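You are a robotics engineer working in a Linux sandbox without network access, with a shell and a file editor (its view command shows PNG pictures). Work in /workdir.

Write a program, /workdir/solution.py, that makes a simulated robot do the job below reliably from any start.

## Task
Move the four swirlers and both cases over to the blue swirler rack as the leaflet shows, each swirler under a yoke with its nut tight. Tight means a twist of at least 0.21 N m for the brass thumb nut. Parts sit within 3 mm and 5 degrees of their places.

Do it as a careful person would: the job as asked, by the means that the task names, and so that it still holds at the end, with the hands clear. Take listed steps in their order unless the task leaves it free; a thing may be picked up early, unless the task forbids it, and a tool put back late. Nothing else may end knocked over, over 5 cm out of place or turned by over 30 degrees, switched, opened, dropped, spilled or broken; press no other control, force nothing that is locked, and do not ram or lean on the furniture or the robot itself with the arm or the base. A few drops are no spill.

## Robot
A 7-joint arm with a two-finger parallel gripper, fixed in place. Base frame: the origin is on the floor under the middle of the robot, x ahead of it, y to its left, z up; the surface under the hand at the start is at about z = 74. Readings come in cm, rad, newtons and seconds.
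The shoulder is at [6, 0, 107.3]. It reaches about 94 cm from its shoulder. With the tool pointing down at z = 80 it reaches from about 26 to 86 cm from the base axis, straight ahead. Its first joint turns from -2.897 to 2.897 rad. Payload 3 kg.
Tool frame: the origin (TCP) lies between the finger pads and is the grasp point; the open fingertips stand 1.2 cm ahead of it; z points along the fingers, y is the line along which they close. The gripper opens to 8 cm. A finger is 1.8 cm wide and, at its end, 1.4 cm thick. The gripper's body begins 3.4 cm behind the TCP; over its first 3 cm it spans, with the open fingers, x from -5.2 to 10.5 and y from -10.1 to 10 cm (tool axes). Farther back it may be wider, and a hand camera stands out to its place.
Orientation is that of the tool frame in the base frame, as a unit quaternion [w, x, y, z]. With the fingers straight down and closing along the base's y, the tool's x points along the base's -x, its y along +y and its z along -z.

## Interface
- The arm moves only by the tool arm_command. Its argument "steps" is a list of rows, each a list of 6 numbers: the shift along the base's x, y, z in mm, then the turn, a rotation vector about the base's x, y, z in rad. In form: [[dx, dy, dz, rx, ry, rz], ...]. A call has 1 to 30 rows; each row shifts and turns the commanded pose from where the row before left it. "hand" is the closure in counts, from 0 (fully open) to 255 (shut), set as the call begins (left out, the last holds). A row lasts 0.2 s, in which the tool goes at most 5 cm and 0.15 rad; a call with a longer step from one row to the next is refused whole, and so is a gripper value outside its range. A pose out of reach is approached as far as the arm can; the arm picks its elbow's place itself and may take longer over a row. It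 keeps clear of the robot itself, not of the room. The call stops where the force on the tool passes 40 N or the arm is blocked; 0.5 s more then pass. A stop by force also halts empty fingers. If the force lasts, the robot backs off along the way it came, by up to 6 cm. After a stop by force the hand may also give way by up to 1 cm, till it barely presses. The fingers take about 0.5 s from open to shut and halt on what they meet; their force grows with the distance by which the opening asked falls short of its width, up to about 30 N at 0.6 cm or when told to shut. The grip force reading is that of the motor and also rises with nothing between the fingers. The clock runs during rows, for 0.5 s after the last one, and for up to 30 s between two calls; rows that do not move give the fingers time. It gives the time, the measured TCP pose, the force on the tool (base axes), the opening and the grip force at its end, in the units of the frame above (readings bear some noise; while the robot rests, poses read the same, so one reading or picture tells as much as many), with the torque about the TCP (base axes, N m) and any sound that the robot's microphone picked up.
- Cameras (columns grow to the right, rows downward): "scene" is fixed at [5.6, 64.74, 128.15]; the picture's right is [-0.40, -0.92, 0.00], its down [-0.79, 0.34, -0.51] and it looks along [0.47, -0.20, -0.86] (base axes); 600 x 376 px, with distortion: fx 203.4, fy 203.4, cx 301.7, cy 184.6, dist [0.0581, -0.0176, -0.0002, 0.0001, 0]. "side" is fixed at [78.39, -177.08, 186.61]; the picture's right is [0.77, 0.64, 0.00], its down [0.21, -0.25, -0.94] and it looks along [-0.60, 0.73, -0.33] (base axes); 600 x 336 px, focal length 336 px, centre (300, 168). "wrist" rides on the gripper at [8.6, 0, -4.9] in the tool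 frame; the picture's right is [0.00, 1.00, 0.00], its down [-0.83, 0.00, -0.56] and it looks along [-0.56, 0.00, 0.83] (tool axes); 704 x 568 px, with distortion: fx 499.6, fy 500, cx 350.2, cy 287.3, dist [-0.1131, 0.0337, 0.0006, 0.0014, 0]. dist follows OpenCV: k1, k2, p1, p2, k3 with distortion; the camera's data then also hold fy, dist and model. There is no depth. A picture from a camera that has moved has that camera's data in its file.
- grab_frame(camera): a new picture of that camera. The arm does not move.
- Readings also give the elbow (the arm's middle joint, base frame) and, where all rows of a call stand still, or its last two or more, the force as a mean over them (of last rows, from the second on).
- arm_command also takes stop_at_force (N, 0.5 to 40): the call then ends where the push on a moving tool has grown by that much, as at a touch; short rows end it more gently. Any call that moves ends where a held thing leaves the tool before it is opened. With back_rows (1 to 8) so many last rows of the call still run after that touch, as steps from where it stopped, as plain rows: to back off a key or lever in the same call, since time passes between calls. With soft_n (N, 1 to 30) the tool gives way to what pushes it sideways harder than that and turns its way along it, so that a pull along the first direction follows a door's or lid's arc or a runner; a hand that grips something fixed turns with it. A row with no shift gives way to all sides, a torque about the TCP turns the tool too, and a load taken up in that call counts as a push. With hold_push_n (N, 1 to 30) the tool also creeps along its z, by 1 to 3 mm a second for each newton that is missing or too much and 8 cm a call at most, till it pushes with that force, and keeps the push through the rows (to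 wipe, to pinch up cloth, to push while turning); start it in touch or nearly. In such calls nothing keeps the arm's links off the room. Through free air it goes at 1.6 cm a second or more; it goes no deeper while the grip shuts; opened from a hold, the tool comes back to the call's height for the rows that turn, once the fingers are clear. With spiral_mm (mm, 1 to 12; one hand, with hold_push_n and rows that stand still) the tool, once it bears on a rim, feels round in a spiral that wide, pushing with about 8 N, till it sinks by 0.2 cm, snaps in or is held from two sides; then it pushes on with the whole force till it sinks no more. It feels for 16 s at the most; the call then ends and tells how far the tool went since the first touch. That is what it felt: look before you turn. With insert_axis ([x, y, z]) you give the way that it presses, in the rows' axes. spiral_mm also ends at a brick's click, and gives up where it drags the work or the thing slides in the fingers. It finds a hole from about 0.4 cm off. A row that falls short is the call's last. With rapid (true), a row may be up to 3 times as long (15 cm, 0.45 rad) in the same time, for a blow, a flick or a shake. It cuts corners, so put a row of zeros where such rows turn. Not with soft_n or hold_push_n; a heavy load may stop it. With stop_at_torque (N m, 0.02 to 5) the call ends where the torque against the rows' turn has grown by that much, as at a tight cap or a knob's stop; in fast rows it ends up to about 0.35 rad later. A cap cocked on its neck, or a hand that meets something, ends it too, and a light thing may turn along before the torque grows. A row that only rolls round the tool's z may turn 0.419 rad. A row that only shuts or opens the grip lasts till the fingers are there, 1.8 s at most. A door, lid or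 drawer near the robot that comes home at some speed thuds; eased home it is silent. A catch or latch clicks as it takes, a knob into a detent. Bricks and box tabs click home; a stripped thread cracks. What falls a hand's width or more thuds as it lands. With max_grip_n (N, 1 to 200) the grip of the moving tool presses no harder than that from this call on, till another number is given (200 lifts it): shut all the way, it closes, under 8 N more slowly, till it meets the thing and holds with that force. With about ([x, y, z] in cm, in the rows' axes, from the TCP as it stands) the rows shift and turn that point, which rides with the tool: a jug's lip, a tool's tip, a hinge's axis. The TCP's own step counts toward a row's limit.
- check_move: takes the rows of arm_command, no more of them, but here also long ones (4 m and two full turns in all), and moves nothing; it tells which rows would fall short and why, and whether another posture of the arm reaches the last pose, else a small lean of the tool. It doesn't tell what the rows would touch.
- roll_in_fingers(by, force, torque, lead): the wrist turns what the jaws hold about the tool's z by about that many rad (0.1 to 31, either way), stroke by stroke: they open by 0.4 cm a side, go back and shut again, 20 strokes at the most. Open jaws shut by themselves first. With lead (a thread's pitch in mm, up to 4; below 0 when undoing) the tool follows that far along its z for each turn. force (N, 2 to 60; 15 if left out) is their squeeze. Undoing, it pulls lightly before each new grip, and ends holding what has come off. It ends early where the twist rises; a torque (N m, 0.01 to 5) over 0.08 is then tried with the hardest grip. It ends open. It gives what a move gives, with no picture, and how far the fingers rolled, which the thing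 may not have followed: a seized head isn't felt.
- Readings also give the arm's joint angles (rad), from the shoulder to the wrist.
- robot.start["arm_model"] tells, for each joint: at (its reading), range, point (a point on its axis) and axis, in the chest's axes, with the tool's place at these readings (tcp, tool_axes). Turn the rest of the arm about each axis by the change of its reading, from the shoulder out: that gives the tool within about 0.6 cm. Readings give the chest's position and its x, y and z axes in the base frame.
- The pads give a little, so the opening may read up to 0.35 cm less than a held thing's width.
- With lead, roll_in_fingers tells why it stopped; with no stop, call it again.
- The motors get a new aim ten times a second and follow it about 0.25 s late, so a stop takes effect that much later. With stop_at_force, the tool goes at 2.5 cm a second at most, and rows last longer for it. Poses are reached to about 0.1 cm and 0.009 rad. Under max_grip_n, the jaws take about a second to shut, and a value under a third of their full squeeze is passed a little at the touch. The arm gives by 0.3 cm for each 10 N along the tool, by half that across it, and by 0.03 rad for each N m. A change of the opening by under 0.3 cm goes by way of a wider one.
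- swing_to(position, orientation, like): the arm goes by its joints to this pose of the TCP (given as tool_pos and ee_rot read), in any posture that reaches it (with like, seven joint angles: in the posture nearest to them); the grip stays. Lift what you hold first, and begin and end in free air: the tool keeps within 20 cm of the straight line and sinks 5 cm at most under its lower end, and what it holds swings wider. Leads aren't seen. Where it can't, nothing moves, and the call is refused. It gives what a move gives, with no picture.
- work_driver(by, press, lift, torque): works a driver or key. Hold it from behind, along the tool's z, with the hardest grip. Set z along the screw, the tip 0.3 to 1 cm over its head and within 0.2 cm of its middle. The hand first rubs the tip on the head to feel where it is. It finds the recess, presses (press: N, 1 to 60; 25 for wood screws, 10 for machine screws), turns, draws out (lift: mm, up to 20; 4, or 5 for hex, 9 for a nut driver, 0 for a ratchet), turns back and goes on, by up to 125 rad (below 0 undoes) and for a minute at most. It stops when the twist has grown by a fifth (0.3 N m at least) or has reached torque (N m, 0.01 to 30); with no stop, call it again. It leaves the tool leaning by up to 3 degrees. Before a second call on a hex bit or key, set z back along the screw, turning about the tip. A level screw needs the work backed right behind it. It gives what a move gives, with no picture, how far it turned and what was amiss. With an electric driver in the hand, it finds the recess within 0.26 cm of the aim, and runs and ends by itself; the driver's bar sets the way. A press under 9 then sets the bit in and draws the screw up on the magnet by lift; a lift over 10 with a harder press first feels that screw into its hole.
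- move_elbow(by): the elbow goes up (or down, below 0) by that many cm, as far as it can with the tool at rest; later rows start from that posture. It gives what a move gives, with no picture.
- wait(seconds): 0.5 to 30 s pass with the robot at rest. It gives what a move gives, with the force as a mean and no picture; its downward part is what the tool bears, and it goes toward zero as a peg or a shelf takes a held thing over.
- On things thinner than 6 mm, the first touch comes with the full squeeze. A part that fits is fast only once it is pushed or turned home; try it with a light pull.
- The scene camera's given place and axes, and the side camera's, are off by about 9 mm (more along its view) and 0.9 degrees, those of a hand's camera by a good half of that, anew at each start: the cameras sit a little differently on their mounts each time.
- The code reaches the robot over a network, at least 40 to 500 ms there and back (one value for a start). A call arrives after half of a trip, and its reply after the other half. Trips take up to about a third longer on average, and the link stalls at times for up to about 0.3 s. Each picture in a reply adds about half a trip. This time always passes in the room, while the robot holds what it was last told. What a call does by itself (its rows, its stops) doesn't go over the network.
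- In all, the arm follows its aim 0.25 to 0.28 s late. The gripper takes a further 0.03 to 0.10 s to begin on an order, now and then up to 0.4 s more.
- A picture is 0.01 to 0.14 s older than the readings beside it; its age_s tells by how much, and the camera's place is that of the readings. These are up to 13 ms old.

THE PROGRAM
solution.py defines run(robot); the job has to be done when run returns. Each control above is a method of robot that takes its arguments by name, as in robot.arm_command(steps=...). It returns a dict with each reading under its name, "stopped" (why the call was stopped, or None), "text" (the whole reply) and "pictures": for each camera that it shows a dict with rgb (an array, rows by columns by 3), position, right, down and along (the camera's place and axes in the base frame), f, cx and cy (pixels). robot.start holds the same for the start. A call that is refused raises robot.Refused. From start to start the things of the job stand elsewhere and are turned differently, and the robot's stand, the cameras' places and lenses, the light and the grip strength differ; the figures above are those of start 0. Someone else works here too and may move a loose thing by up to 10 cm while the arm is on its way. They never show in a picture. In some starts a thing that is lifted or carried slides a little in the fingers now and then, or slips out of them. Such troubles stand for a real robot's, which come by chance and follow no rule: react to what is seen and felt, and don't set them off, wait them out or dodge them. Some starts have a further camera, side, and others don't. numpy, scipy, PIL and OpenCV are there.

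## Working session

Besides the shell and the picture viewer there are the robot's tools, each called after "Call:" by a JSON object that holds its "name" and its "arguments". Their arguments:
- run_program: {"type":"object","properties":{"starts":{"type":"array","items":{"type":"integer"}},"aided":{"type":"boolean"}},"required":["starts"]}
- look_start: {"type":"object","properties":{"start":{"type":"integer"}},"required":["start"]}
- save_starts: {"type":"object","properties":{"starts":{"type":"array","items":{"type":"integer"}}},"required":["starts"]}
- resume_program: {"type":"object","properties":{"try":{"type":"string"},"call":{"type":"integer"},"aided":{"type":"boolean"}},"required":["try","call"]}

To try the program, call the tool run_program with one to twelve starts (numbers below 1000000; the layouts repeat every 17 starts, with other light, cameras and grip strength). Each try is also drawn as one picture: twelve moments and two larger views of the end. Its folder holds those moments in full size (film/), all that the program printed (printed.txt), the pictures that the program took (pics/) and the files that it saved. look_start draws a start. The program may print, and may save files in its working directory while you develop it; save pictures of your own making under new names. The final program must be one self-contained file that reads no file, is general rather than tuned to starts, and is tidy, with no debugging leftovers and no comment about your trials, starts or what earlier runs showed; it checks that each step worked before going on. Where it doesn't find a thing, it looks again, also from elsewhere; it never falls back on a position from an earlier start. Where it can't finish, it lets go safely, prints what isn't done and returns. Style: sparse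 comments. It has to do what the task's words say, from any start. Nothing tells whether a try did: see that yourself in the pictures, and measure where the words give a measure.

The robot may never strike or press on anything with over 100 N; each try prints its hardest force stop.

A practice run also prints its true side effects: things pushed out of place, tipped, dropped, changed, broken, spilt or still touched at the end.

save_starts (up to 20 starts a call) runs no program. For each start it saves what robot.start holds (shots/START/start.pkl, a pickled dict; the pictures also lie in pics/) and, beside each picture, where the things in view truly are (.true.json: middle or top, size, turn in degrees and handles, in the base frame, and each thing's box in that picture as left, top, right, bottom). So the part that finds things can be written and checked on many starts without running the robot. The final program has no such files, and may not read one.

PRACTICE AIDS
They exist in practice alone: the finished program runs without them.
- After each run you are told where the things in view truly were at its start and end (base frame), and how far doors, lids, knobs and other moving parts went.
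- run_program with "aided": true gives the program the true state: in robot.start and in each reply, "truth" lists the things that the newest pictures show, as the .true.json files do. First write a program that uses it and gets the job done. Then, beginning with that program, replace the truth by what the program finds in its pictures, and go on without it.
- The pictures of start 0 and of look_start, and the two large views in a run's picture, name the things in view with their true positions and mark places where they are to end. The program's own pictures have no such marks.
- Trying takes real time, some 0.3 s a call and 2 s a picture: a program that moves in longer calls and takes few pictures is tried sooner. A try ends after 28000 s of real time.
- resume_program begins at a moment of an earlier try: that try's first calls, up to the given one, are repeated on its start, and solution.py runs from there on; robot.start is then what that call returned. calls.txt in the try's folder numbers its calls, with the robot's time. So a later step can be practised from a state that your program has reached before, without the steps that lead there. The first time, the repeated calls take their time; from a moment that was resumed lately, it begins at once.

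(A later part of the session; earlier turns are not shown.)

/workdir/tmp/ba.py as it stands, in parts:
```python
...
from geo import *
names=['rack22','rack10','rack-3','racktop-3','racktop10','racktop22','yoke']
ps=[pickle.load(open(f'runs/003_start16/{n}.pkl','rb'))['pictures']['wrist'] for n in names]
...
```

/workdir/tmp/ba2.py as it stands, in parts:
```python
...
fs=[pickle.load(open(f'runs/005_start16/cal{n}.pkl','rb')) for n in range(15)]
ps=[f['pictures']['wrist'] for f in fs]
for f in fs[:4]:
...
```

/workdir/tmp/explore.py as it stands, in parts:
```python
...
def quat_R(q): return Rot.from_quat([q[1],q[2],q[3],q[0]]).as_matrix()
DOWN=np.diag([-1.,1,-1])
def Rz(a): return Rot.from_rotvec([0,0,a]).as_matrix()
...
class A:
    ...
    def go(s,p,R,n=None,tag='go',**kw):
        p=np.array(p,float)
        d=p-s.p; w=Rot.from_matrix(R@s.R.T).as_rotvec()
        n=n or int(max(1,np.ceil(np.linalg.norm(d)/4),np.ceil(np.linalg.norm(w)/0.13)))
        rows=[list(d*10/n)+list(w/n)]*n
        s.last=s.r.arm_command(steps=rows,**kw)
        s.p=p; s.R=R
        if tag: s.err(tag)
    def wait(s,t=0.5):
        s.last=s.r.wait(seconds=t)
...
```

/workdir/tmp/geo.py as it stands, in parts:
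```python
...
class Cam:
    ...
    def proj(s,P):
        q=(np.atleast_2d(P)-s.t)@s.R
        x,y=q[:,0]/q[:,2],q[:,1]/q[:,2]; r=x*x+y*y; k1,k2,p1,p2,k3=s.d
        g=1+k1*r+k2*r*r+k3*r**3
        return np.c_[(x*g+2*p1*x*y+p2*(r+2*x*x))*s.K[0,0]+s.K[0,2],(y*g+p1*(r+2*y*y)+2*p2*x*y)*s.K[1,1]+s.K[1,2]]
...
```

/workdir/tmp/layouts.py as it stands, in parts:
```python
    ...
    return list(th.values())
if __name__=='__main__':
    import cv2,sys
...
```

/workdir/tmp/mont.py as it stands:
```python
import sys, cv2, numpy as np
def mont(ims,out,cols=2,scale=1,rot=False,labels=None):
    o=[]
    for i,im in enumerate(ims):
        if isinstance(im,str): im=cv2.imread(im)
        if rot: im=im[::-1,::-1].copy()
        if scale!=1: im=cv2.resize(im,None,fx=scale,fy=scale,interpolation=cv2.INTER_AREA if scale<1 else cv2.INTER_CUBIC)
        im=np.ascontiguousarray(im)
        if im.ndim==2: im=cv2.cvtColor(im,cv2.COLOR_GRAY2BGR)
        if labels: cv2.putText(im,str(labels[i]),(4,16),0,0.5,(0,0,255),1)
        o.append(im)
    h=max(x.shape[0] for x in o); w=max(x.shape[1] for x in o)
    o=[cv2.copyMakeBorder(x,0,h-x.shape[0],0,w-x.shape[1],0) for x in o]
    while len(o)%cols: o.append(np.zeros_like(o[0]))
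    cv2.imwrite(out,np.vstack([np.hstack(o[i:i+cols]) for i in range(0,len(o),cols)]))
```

View /workdir/tmp/a.png

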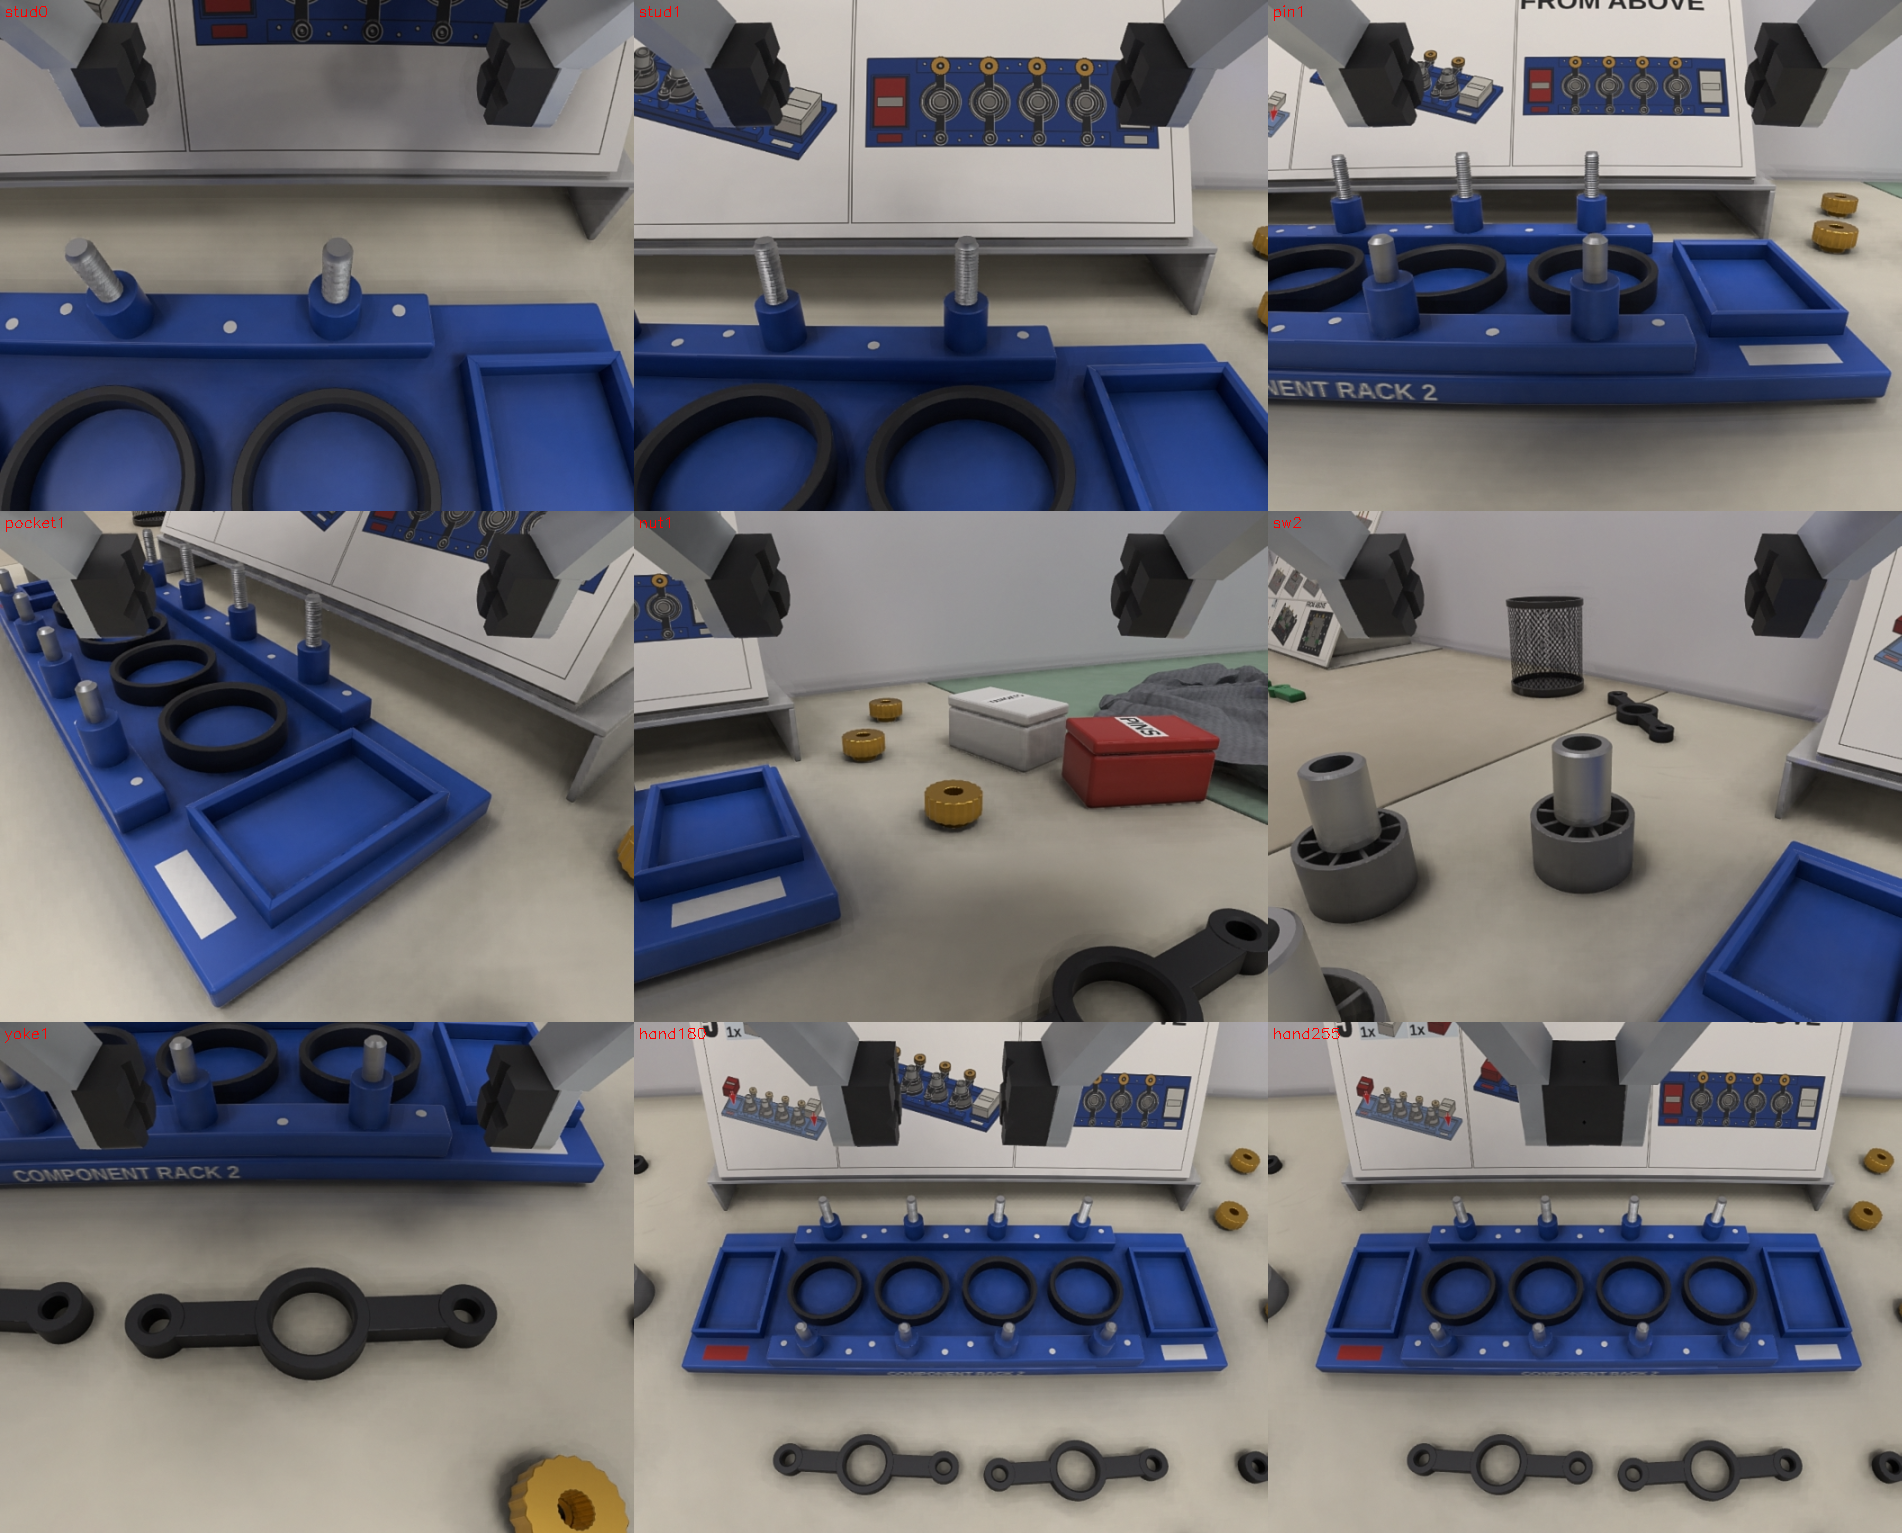

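```bash
cd /workdir; cat > tmp/ov.py <<'EOF'
import sys; sys.path.insert(0,'tmp')
from geo import *
from mont import mont
HE=np.array([-0.048,0.284,-0.709,0.0043,0.001,0.0012])
def cam(n,run='006'): return Cam(pickle.load(open(f'runs/{run}_start16/{n}.pkl','rb'))['pictures']['wrist'],HE)
def plane(c,o,a,b,ra,rb,ppc,step=0.5,gain=1.0):
    A=np.arange(ra[0],ra[1],1/ppc);B=np.arange(rb[1],rb[0],-1/ppc)
    aa,bb=np.meshgrid(A,B); P=np.array(o)+aa.reshape(-1,1)*np.array(a)+bb.reshape(-1,1)*np.array(b)
    uv=c.proj(P).reshape(*aa.shape,2).astype(np.float32)
    im=cv2.remap(np.ascontiguousarray(c.rgb[...,::-1]),uv[...,0],uv[...,1],cv2.INTER_CUBIC)
    im=(255*(im/255.)**gain).astype(np.uint8)
    for x in np.arange(np.ceil(ra[0]/step)*step,ra[1],step):
        for y in np.arange(np.ceil(rb[0]/step)*step,rb[1],step):
            cv2.circle(im,(round((x-ra[0])*ppc),round((rb[1]-y)*ppc)),1,(0,0,255) if x%1==0 and y%1==0 else (0,255,0),-1)
            if x%1==0 and y==np.ceil(rb[0]): cv2.putText(im,f'{x:.0f}',(round((x-ra[0])*ppc)-4,im.shape[0]-3),0,0.4,(0,255,255))
            if y%1==0 and x==np.ceil(ra[0]): cv2.putText(im,f'{y:.0f}',(1,round((rb[1]-y)*ppc)+4),0,0.4,(0,255,255))
    return im
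def vert(c,o,ra,rb,ppc,**k):
    d=np.array(o)-c.t; d[2]=0; d/=np.linalg.norm(d)
    return plane(c,o,[d[1],-d[0],0],[0,0,1],ra,rb,ppc,**k)
def W(u,v,z): return np.array([54.82+v,9.85-u,74+z])
U=[0,-1,0];V=[1,0,0]
if __name__=='__main__':
    ims=[vert(cam('stud1'),W(10.2,5.2,0),(-1.6,1.6),(1.8,7.6),90),vert(cam('pin1'),W(10.2,-5.2,0),(-1.6,1.6),(1.8,7.6),90),
     vert(cam('sw2'),[55.1,38.2,74],(-3,3),(-1.3,7),63),vert(cam('nut1'),[53.2,-17.6,74],(-2,2),(-1,3),120),
     plane(cam('racktop-3','003'),W(0,0,2.5),U,V,(6.6,20.8),(-6.6,6.6),45,gain=.6),
     plane(cam('pocket0'),W(0,0,2.5),U,V,(13,21),(-6.6,6.6),45,gain=.6),
     plane(cam('pocket1'),W(0,0,2.5),U,V,(13,21),(-6.6,6.6),45,gain=.6),
     plane(cam('pocket1'),W(0,0,1.5),U,V,(13,21),(-6.6,6.6),45,gain=.6)]
    def row(l):
        h=max(x.shape[0] for x in l); return np.hstack([cv2.copyMakeBorder(x,0,h-x.shape[0],0,4,0) for x in l])
    y=[plane(cam('yoke0'),[41.6,1.8,75],[.035,-1,0],[1,.035,0],(-6.6,6.6),(-2.3,2.3),65,gain=.5),plane(cam('yoke2'),[41.6,1.8,75],[.035,-1,0],[1,.035,0],(-6.6,6.6),(-2.3,2.3),65,gain=.5)]
    mont([row(ims[:4]),row(ims[4:]),row(y)],'tmp/a.png',cols=1)
    im=cv2.imread('tmp/a.png'); cv2.imwrite('tmp/a.png',im[:1500])
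EOF
python3 tmp/ov.py
```

```text
(no output)
```

View /workdir/tmp/a.png

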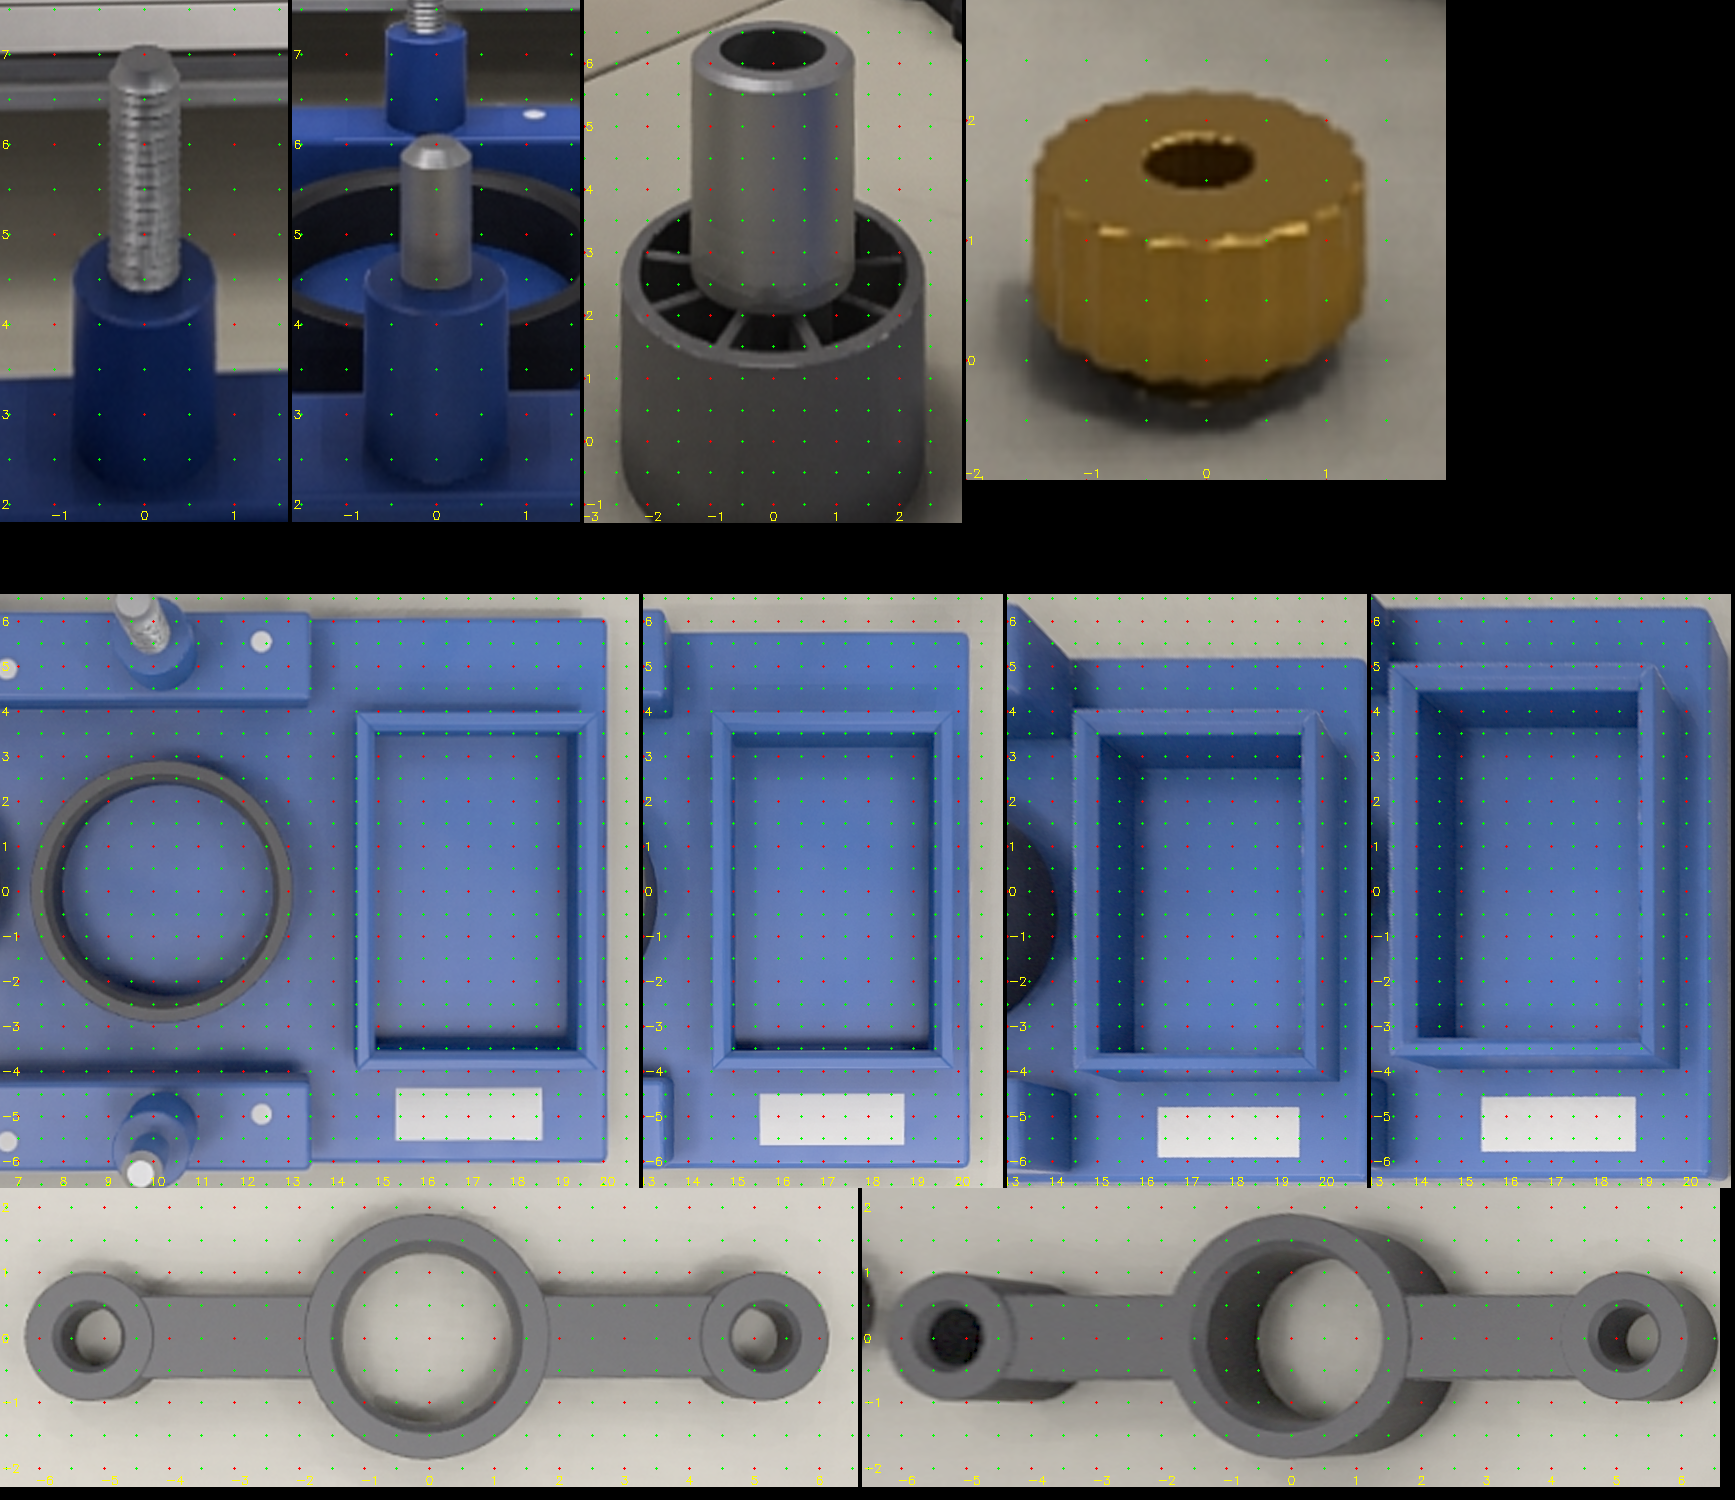

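```bash
cd /workdir; cat >> tmp/explore.py <<'EOF'
    def show(s,tag):
        l=s.last; known=('stopped','text','t','tool_pos','ee_rot','contact_force','moment','opening','gripper_force','joint angles','elbow',"joints allow a turn about the tool's z of",'chest position','chest axes','truth','pictures')
        print(tag,l['t'],l['tool_pos'],'q7',l['joint angles'][6],'F',l['contact_force'],'M',l['moment'],l['opening'],l['gripper_force'],l['stopped'],{k:v for k,v in l.items() if k not in known})
    def sync(s):
        s.p=np.array(s.last['tool_pos']); s.R=quat_R(s.last['ee_rot'])
    def truth(s,name,near):
        f=s.r.grab_frame(camera='wrist'); f['last']=s.last; s.n+=1
        pickle.dump(f,open(f'p{s.n}.pkl','wb'))
        t=min([x for x in f['truth'] if name in x['name']],key=lambda x:np.linalg.norm(np.array(x['centre'][:2])-near[:2]))
        print('   truth',s.n,{k:v for k,v in t.items() if k not in('size','box')}); return np.array(t['centre']),np.radians(t['yaw'])
def W(u,v,z): return np.array([54.82+v,9.85-u,74+z])
def H(w): return int(round(255*(1-w/8)))
EOF
cp tmp/explore.py solution.py; cat >> solution.py <<'EOF'
def run(robot):
    a=A(robot); A.err=A.show
    def pick(name,p,z,w,off=None):
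        p=np.array(p)
        a.go([*p,88],a.R,hand=H(w)); p,y=a.truth(name,p)
        R=DOWN if off is None else Rz(y+off)@DOWN
        a.go([*p[:2],z+5],R); p,y=a.truth(name,p)
        R=DOWN if off is None else Rz(y+off)@DOWN
        a.go([*p[:2],z+4],R,n=5)
        a.go([*p[:2],z+.5],R,n=6); a.go([*p[:2],z],R,n=4,stop_at_force=5)
        a.go(a.p,R,hand=255,tag='shut'); a.truth(name,p)
        a.go([*p[:2],z+9],R,n=6); a.truth(name,p)
    def put(name,p,above):
        a.go([*p[:2],a.p[2]],DOWN,n=14); a.go(p+[0,0,above+.6],DOWN,n=6);a.go(p+[0,0,above+.2],DOWN,n=4); a.truth(name,p)
        a.go(p-[0,0,.3],DOWN,n=10,stop_at_force=6,tag='put'); a.truth(name,p)
        a.go(a.p,a.R,n=3,tag='rest');a.sync(); a.R=DOWN
    pick('swirler',[55.1,38.2],79.2,5)
    put('swirler',W(-3.4,0,6.7),1.1); a.go(a.p,a.R,hand=H(4.5)); a.go(a.p+[0,0,6],a.R); a.truth('small',a.p)
    pick('yoke',[41.6,1.8],75.35,5.5,np.pi/2)
    put('yoke',W(-3.4,0,5.85),3.2); a.go(a.p,a.R,hand=H(4.8)); a.go(a.p+[0,0,6],a.R); a.truth('yoke',a.p)
    pick('nut',[53.2,-17.6],75.45,4.5)
    put('nut',W(-3.4,5.2,6.9+1.45-.2),.2)
    a.go(a.p,Rz(.75)@DOWN,tag='back');a.truth('nut',a.p)
    a.go(a.p-[0,0,.03],Rz(-.75)@DOWN,tag='fwd');a.truth('nut',a.p)
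    a.go(a.p,a.R,hand=H(3.6));a.truth('nut',a.p)
    a.go(a.p,Rz(.75)@DOWN,tag='back')
    a.last=robot.roll_in_fingers(by=1.5,lead=1.25,torque=0.3); a.show('roll'); a.truth('nut',a.p)
    a.last=robot.roll_in_fingers(by=1.0,lead=1.25,torque=0.3); a.show('roll'); a.truth('nut',a.p)
EOF
```

```text
(no output)
```

Call:
{"name": "run_program", "arguments": {"starts": [16], "aided": true}}

```text
start 16: the program ran to its end; ended at 98 s after 71 calls; force stops 0; side effects: none; picture: runs/007_start16/film.png
truly, at the start (base frame, cm): small swirler middle [41.7, 36.4, 77.1], turned -114.0 degrees; neck yoke middle [74.4, 48.2, 74.5], turned 147.0 degrees; small swirler middle [47.1, 44.5, 77.1], turned -137.0 degrees; neck yoke middle [42.1, 15.8, 74.5], turned -2.0 degrees; small swirler middle [55.1, 38.2, 77.1], turned -81.0 degrees; neck yoke middle [41.6, 1.8, 74.5], turned 2.0 degrees; small swirler middle [38.1, 45.8, 77.1], turned 107.0 degrees; neck yoke middle [41.1, -16.0, 74.5], turned -2.0 degrees; pin case middle [51.4, -28.2, 75.9], turned 157.0 degrees; target case middle [60.0, -25.4, 75.9], turned -76.0 degrees; brass thumb nut middle [53.2, -17.6, 74.8], turned 71.0 degrees; brass thumb nut middle [63.8, -16.7, 74.8], turned -8.0 degrees; brass thumb nut middle [71.6, -21.2, 74.8], turned 156.0 degrees; brass thumb nut middle [35.5, -5.0, 74.8], turned 84.0 degrees; blue swirler rack middle [54.8, 9.8, 77.4], turned -90.0 degrees; leaflet middle [74.7, 9.8, 91.3], turned -90.0 degrees
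truly, at the end (base frame, cm): small swirler middle [41.7, 36.4, 77.1], turned -114.0 degrees; neck yoke middle [74.4, 48.2, 74.5], turned 147.0 degrees; small swirler middle [47.1, 44.5, 77.1], turned -137.0 degrees; neck yoke middle [42.1, 15.8, 74.5], turned -2.0 degrees; small swirler middle [47.9, 36.0, 77.1], turned -66.0 degrees; neck yoke middle [54.7, 13.2, 79.0], turned -90.0 degrees; small swirler middle [38.1, 45.8, 77.1], turned 107.0 degrees; neck yoke middle [41.1, -16.0, 74.5], turned -2.0 degrees; pin case middle [51.4, -28.2, 75.9], turned 157.0 degrees; target case middle [60.0, -25.4, 75.9], turned -76.0 degrees; brass thumb nut middle [60.0, 13.2, 81.0], turned -114.0 degrees; brass thumb nut middle [63.8, -16.7, 74.8], turned -8.0 degrees; brass thumb nut middle [71.6, -21.2, 74.8], turned 156.0 degrees; brass thumb nut middle [35.5, -5.0, 74.8], turned 84.0 degrees; blue swirler rack middle [54.8, 9.8, 77.4], turned -90.0 degrees; leaflet middle [75.2, 9.5, 91.3], turned -90.0 degrees
 72.0, 'tilt': 0, 'foot_top_z': [82.9, 84.5]}
go 67.6 [59.77, 13.17, 84.54] q7 0.232 F [0.2, -0.1, -0.2] M [0.03, 0.0, 0.01] 2.66 39.4 None {}
go 69.5 [59.95, 13.12, 82.89] q7 0.229 F [0.5, 0.4, 0.1] M [0.02, 0.0, 0.0] 2.66 39.1 None {}
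go 70.9 [59.98, 13.17, 82.63] q7 0.229 F [-0.4, -0.4, -0.2] M [-0.01, 0.01, 0.03] 2.66 39.0 None {}
   truth 19 {'name': 'brass thumb nut', 'centre': [60.1, 13.1, 82.0], 'yaw': 72.0, 'tilt': 0, 'foot_top_z': [81.2, 82.8]}
put 72.9 [60.05, 13.1, 82.25] q7 0.229 F [-0.3, 0.8, 0.1] M [-0.02, -0.03, -0.01] 2.66 38.6 stopped in row 6: the force on the tool changed by as much as was asked; the commanded pose now lies on the row's line, as far along as the tool got {'stopped in row 6': "the force on the tool changed by as much as was asked; the commanded pose now lies on the row's line, as far along as the tool got"}
   truth 20 {'name': 'brass thumb nut', 'centre': [60.1, 13.1, 81.6], 'yaw': 72.0, 'tilt': 0, 'foot_top_z': [80.8, 82.4]}
rest 74.3 [60.05, 13.11, 82.25] q7 0.227 F [0.0, 0.1, -0.5] M [0.01, 0.01, 0.01] 2.66 38.8 None {'mean force': [-0.15, -0.03, 0.12]}
back 76.1 [60.05, 13.12, 82.22] q7 -0.438 F [-0.3, -0.3, -0.7] M [-0.02, 0.01, -0.02] 2.66 39.0 None {}
   truth 21 {'name': 'brass thumb nut', 'centre': [60.1, 13.2, 81.6], 'yaw': 114.0, 'tilt': 0, 'foot_top_z': [80.8, 82.4]}
fwd 79.3 [59.98, 13.22, 82.13] q7 0.895 F [-3.1, 2.2, 0.6] M [0.04, -0.01, -0.04] 2.66 39.0 None {}
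   truth 22 {'name': 'brass thumb nut', 'centre': [60.1, 13.2, 81.5], 'yaw': 29.0, 'tilt': 0, 'foot_top_z': [80.7, 82.3]}
go 80.5 [60.08, 13.15, 82.13] q7 0.895 F [0.3, 0.3, -0.4] M [0.04, 0.02, 0.0] 3.6 0.0 None {'mean force': [-0.53, 0.36, -0.06]}
   truth 23 {'name': 'brass thumb nut', 'centre': [60.0, 13.2, 81.0], 'yaw': 29.0, 'tilt': 0, 'foot_top_z': [80.2, 81.8]}
back 83.6 [60.13, 13.23, 82.25] q7 -0.433 F [0.3, -0.4, -0.1] M [0.02, -0.02, 0.0] 3.6 0.0 None {}
roll 91.1 [60.14, 13.21, 82.21] q7 0.899 F [-0.2, -0.3, -0.4] M [0.02, -0.04, 0.0] 4.21 0.0 None {'mean force': [0.06, 0.13, 0.06], 'fingers rolled': 1.501, 'strokes': 2}
   truth 24 {'name': 'brass thumb nut', 'centre': [60.0, 13.2, 81.0], 'yaw': -57.0, 'tilt': 0, 'foot_top_z': [80.2, 81.8]}
roll 98.0 [59.98, 13.11, 82.19] q7 1.784 F [-0.2, 0.1, -0.1] M [-0.04, 0.01, -0.01] 4.21 0.0 None {'mean force': [-0.31, 0.02, -0.04], 'fingers rolled': 0.995, 'strokes': 1}
   truth 25 {'name': 'brass thumb nut', 'centre': [60.0, 13.2, 81.0], 'yaw': -114.0, 'tilt': 0, 'foot_top_z': [80.2, 81.8]}
```

```bash
cd /workdir; head -48 runs/007_start16/printed.txt | cut -c1-150; python3 -c "
import sys,pickle; sys.path.insert(0,'tmp')
from mont import *
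g=lambda n:pickle.load(open(f'runs/007_start16/p{n}.pkl','rb'))['pictures']['wrist']['rgb'][...,::-1]
n=[10,12,14,17,19,23]
mont([g(x) for x in n],'tmp/a.png',cols=3,rot=True,labels=n,scale=0.7)
"
```

```text
go 3.2 [55.38, 38.27, 88.12] q7 0.78 F [0.3, 0.1, 0.6] M [0.02, 0.04, -0.05] 4.99 0.1 None {}
   truth 1 {'name': 'small swirler', 'centre': [55.1, 38.2, 77.1], 'yaw': -81.0, 'tilt': 0, 'foot_top_z': [74.0, 80.2]}
go 4.2 [55.2, 38.34, 84.43] q7 0.798 F [-0.4, 0.0, 0.5] M [0.02, -0.03, 0.01] 4.99 0.1 None {}
   truth 2 {'name': 'small swirler', 'centre': [50.2, 35.9, 77.1], 'yaw': -77.0, 'tilt': 0, 'foot_top_z': [74.0, 80.2]}
go 5.9 [50.21, 35.89, 83.37] q7 0.827 F [-1.1, -1.0, -0.1] M [-0.02, 0.0, 0.01] 4.99 0.0 None {}
go 7.7 [50.1, 35.9, 79.73] q7 0.85 F [0.9, 0.2, -0.4] M [-0.01, -0.03, -0.03] 4.99 0.0 None {}
go 9.1 [50.1, 35.89, 79.39] q7 0.852 F [0.7, 0.0, 0.0] M [-0.03, 0.0, 0.0] 4.99 0.2 None {}
shut 10.8 [50.11, 35.87, 79.4] q7 0.852 F [0.6, -0.8, 0.4] M [-0.01, -0.02, -0.01] 0.0 28.5 None {'mean force': [0.11, -0.19, 0.17]}
   truth 3 {'name': 'small swirler', 'centre': [47.9, 36.0, 77.1], 'yaw': -66.0, 'tilt': 0, 'foot_top_z': [74.0, 80.2]}
go 12.7 [50.1, 35.64, 88.38] q7 0.787 F [0.1, 0.1, -0.1] M [0.02, 0.01, 0.03] 0.0 28.2 None {}
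   truth 4 {'name': 'small swirler', 'centre': [47.9, 36.0, 77.1], 'yaw': -66.0, 'tilt': 0, 'foot_top_z': [74.0, 80.2]}
go 16.3 [54.87, 13.16, 88.24] q7 0.304 F [0.3, 0.6, 0.6] M [-0.01, -0.02, -0.02] 0.0 27.9 None {}
go 18.1 [54.78, 13.24, 82.49] q7 0.344 F [-0.2, 0.0, 0.1] M [0.01, 0.01, -0.02] 0.0 28.4 None {}
go 19.5 [54.92, 13.18, 82.01] q7 0.346 F [1.0, -0.2, 0.6] M [0.01, -0.01, 0.01] 0.0 28.3 None {}
   truth 5 {'name': 'blue swirler rack', 'centre': [54.8, 9.8, 77.4], 'yaw': -90.0, 'tilt': 0, 'foot_top_z': [74.0, 80.9]}
put 22.3 [54.75, 13.18, 80.5] q7 0.354 F [0.6, 0.6, -1.1] M [-0.01, 0.02, 0.0] 0.0 28.3 None {}
   truth 6 {'name': 'blue swirler rack', 'centre': [54.8, 9.8, 77.4], 'yaw': -90.0, 'tilt': 0, 'foot_top_z': [74.0, 80.9]}
rest 23.7 [54.75, 13.18, 80.51] q7 0.354 F [0.4, 0.1, 0.1] M [0.01, -0.01, -0.01] 0.0 28.1 None {'mean force': [-0.09, 0.0, -0.08]}
go 24.7 [54.75, 13.18, 80.5] q7 0.354 F [0.0, 0.0, 0.5] M [0.01, 0.02, -0.01] 4.43 0.1 None {'mean force': [0.18, -0.07, -0.05]}
go 25.7 [54.54, 13.16, 86.41] q7 0.318 F [-0.1, 0.3, 0.0] M [0.0, 0.01, -0.04] 4.43 0.0 None {}
   truth 7 {'name': 'small swirler', 'centre': [47.9, 36.0, 77.1], 'yaw': -66.0, 'tilt': 0, 'foot_top_z': [74.0, 80.2]}
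go 27.4 [41.93, 1.83, 87.74] q7 0.028 F [-0.3, -0.7, 0.2] M [0.03, -0.01, 0.0] 5.43 0.0 None {}
   truth 8 {'name': 'neck yoke', 'centre': [41.6, 1.8, 74.5], 'yaw': 2.0, 'tilt': 0, 'foot_top_z': [74.0, 75.0]}
go 30.8 [41.7, 1.68, 80.32] q7 -1.522 F [-0.1, -0.2, 1.0] M [-0.03, -0.03, 0.0] 5.43 0.1 None {}
   truth 9 {'name': 'neck yoke', 'centre': [41.6, 1.8, 74.5], 'yaw': 2.0, 'tilt': 0, 'foot_top_z': [74.0, 75.0]}
go 32.5 [41.63, 1.79, 79.31] q7 -1.503 F [0.2, -0.9, 0.3] M [-0.03, 0.02, -0.03] 5.43 0.0 None {}
go 34.4 [41.57, 1.9, 75.86] q7 -1.477 F [0.1, -0.8, -0.3] M [-0.03, -0.04, 0.0] 5.43 0.1 None {}
go 35.8 [41.59, 1.86, 75.42] q7 -1.477 F [0.9, -0.8, -0.4] M [0.02, -0.01, 0.01] 5.43 0.0 None {}
shut 37.4 [41.59, 1.86, 75.42] q7 -1.477 F [0.1, 0.6, -0.3] M [-0.02, -0.04, -0.02] 3.69 38.9 None {'mean force': [-0.06, -0.03, 0.54]}
   truth 10 {'name': 'neck yoke', 'centre': [41.6, 1.8, 74.5], 'yaw': 2.0, 'tilt': 0, 'foot_top_z': [74.0, 75.0]}
go 39.4 [41.73, 1.72, 84.38] q7 -1.559 F [-0.1, 0.4, -0.7] M [-0.02, -0.01, 0.02] 3.69 39.3 None {}
   truth 11 {'name': 'neck yoke', 'centre': [41.8, 1.6, 83.5], 'yaw': 2.0, 'tilt': 0, 'foot_top_z': [83.0, 84.0]}
go 42.9 [54.86, 13.28, 84.3] q7 0.265 F [-0.2, 0.4, -0.4] M [0.02, 0.0, 0.02] 3.69 38.9 None {}
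go 44.7 [54.84, 13.29, 83.66] q7 0.274 F [-0.5, -0.1, -0.9] M [-0.03, 0.01, -0.03] 3.69 39.2 None {}
go 46.1 [54.8, 13.24, 83.22] q7 0.274 F [-0.6, 0.7, 0.0] M [0.02, 0.03, 0.01] 3.69 38.9 None {}
   truth 12 {'name': 'neck yoke', 'centre': [54.7, 13.3, 82.3], 'yaw': -90.0, 'tilt': 0, 'foot_top_z': [81.8, 82.8]}
put 49.2 [54.82, 13.25, 79.9] q7 0.276 F [0.6, -0.1, 1.2] M [0.01, -0.01, 0.04] 3.69 38.8 stopped in row 10: the force on the tool changed by as much 
   truth 13 {'name': 'neck yoke', 'centre': [54.7, 13.2, 79.0], 'yaw': -90.0, 'tilt': 0, 'foot_top_z': [78.5, 79.5]}
rest 50.5 [54.82, 13.25, 79.9] q7 0.276 F [-0.7, -0.2, 0.1] M [-0.02, -0.02, 0.05] 3.69 38.5 None {'mean force': [0.15, -0.05, 0.04]}
go 51.5 [54.73, 13.3, 79.91] q7 0.278 F [0.5, -0.6, 0.1] M [-0.01, 0.0, 0.01] 4.77 0.1 None {'mean force': [0.0, 0.03, 0.21]}
go 52.6 [54.78, 13.29, 85.91] q7 0.272 F [-0.5, 0.0, 0.7] M [-0.03, 0.01, 0.0] 4.77 0.1 None {}
   truth 14 {'name': 'neck yoke', 'centre': [54.7, 13.2, 79.0], 'yaw': -90.0, 'tilt': 0, 'foot_top_z': [78.5, 79.5]}
go 54.9 [53.22, -18.01, 87.84] q7 -0.419 F [-0.5, 1.1, 0.1] M [-0.05, 0.01, 0.02] 4.5 0.1 None {}
   truth 15 {'name': 'brass thumb nut', 'centre': [53.2, -17.6, 74.8], 'yaw': 71.0, 'tilt': 0, 'foot_top_z': [74.0, 75.6]}
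go 56.1 [53.25, -17.96, 80.62] q7 -0.461 F [0.9, -0.6, -0.5] M [0.01, 0.03, 0.01] 4.5 0.0 None {}
   truth 16 {'name': 'brass thumb nut', 'centre': [53.2, -17.6, 74.8], 'yaw': 71.0, 'tilt': 0, 'foot_top_z': [74.0, 75.6]}
go 57.9 [53.33, -17.63, 79.39] q7 -0.463 F [-0.5, 0.2, 0.6] M [0.01, 0.01, 0.0] 4.5 0.1 None {}
go 59.7 [53.28, -17.6, 75.84] q7 -0.48 F [0.0, -0.2, 0.3] M [-0.01, 0.02, -0.02] 4.5 0.1 None {}
```

View /workdir/tmp/a.png

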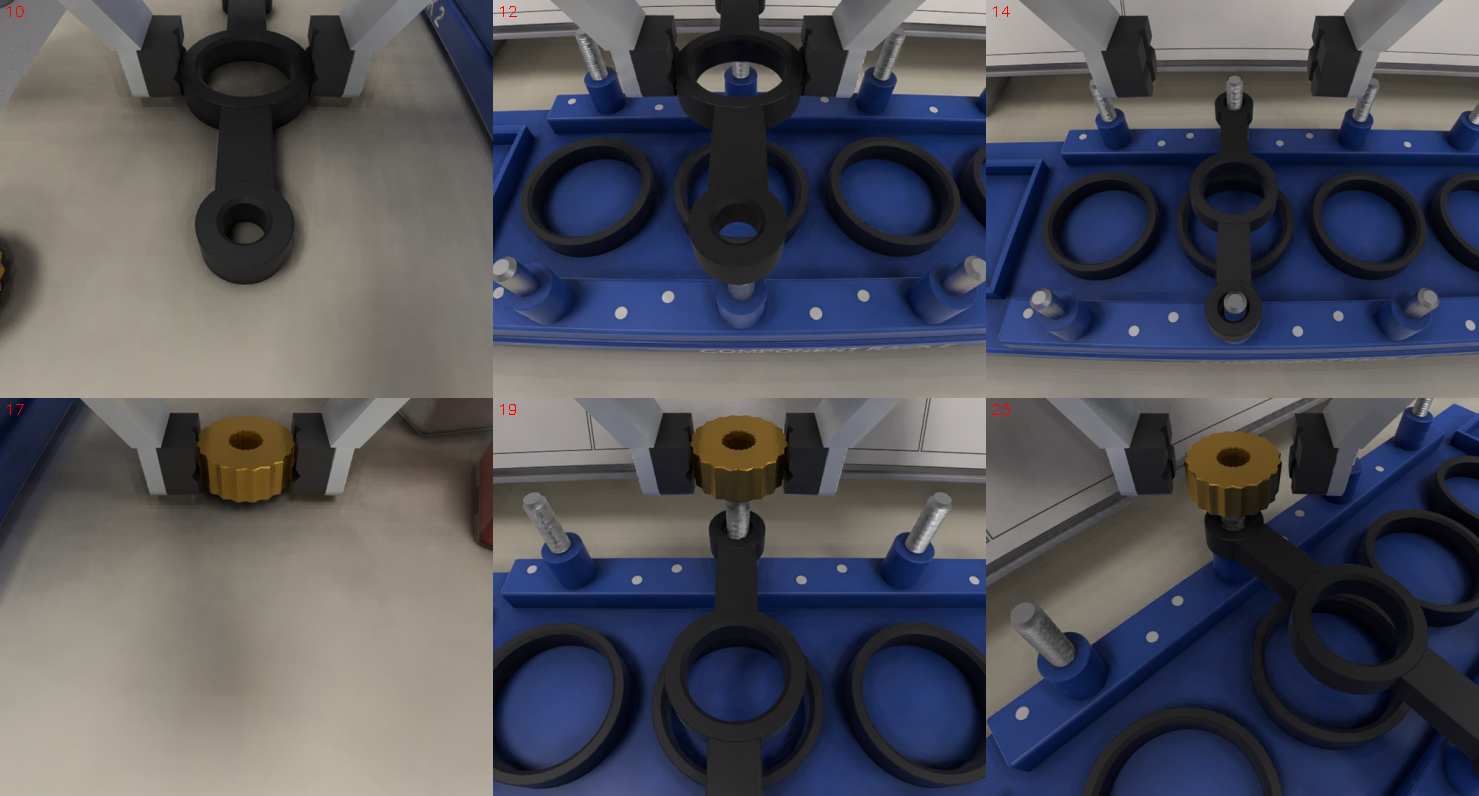

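View /workdir/runs/007_start16/film.png

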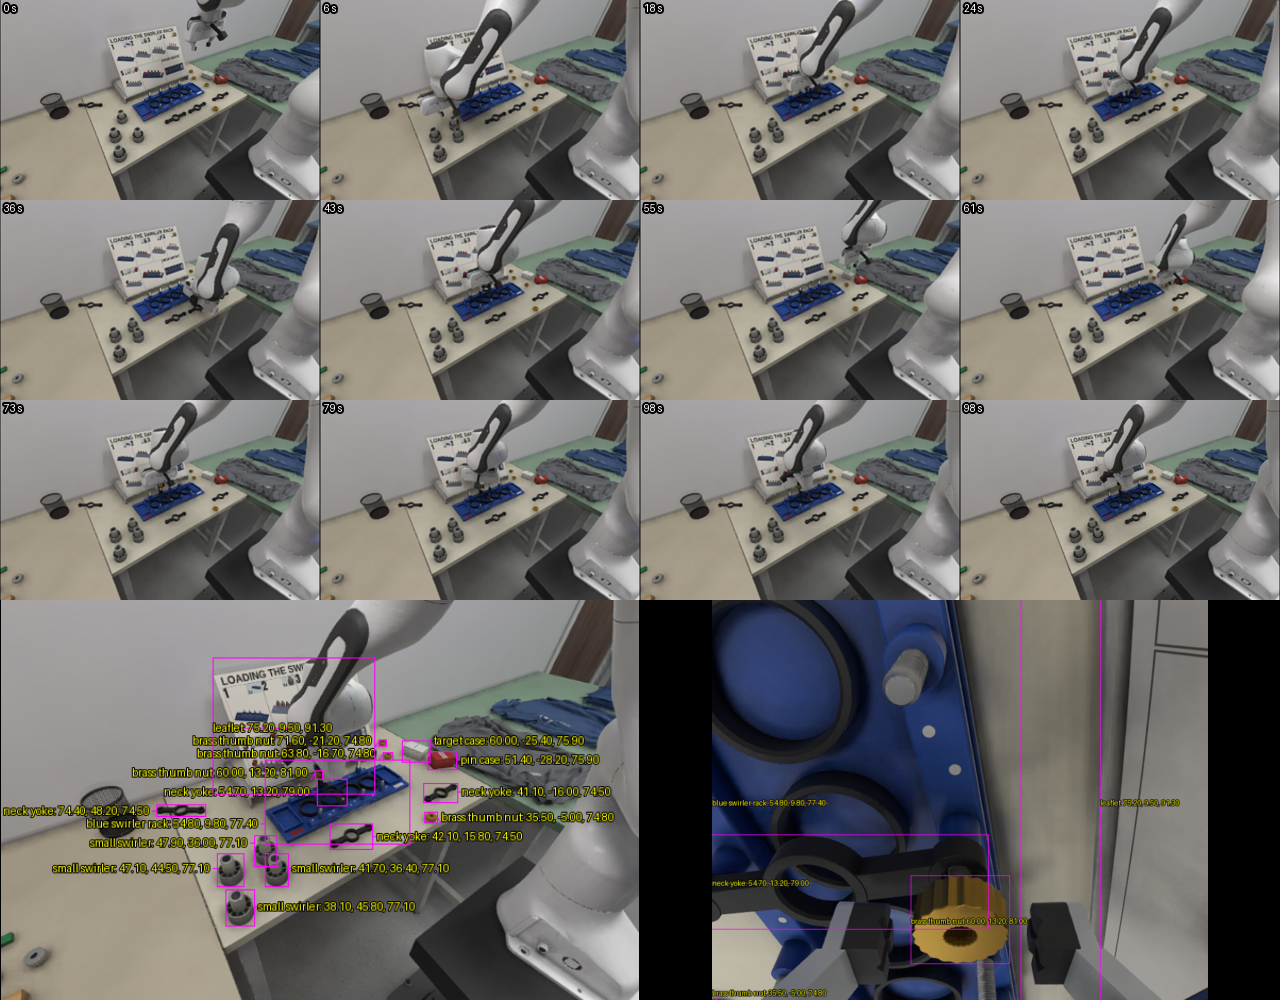

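```bash
cd /workdir; tail -9 runs/007_start16/calls.txt
cp tmp/explore.py solution.py; cat >> solution.py <<'EOF'
def run(robot):
    a=A(robot); A.err=A.show
    Z=[0]*6
    a.go(W(-3.4,5.2,7.0),Rz(.8)@DOWN,n=12)
    for k in range(30):
        e=(W(-3.4,5.2,7.0)-a.last['tool_pos'])
        a.last=robot.arm_command(steps=[Z]+[[0,0,-.08,0,0,-.4]]*4,hand=255,stop_at_torque=0.12); a.show(f's{k}')
        if k%6==0: a.truth('nut',a.p)
        if a.last['stopped']: break
        a.last=robot.arm_command(steps=[Z]+[[0,0,.08,0,0,.4]]*4,hand=H(3.6)); print('    ',a.last['t'],a.last['tool_pos'])
    a.truth('nut',a.p)
    a.wait(1); a.show('wait')
    a.go(a.p,a.R,hand=H(3.6)); a.sync(); a.go(W(-3.4,5.2,6.9),Rz(.8)@DOWN,n=12)
    a.go(a.p,a.R,hand=255,n=3)
    for k in range(16):
        a.last=robot.arm_command(steps=[[0,0,0,0,0,-.06],Z,Z]); a.show(f't{k}')
        if k%3==2: a.truth('nut',a.p)
EOF
```

```text
63 79.3 s arm_command
64 79.4 s grab_frame
65 80.5 s arm_command
66 80.6 s grab_frame
67 83.6 s arm_command
68 91.1 s roll_in_fingers
69 91.2 s grab_frame
70 98.0 s roll_in_fingers
71 98.1 s grab_frame
```

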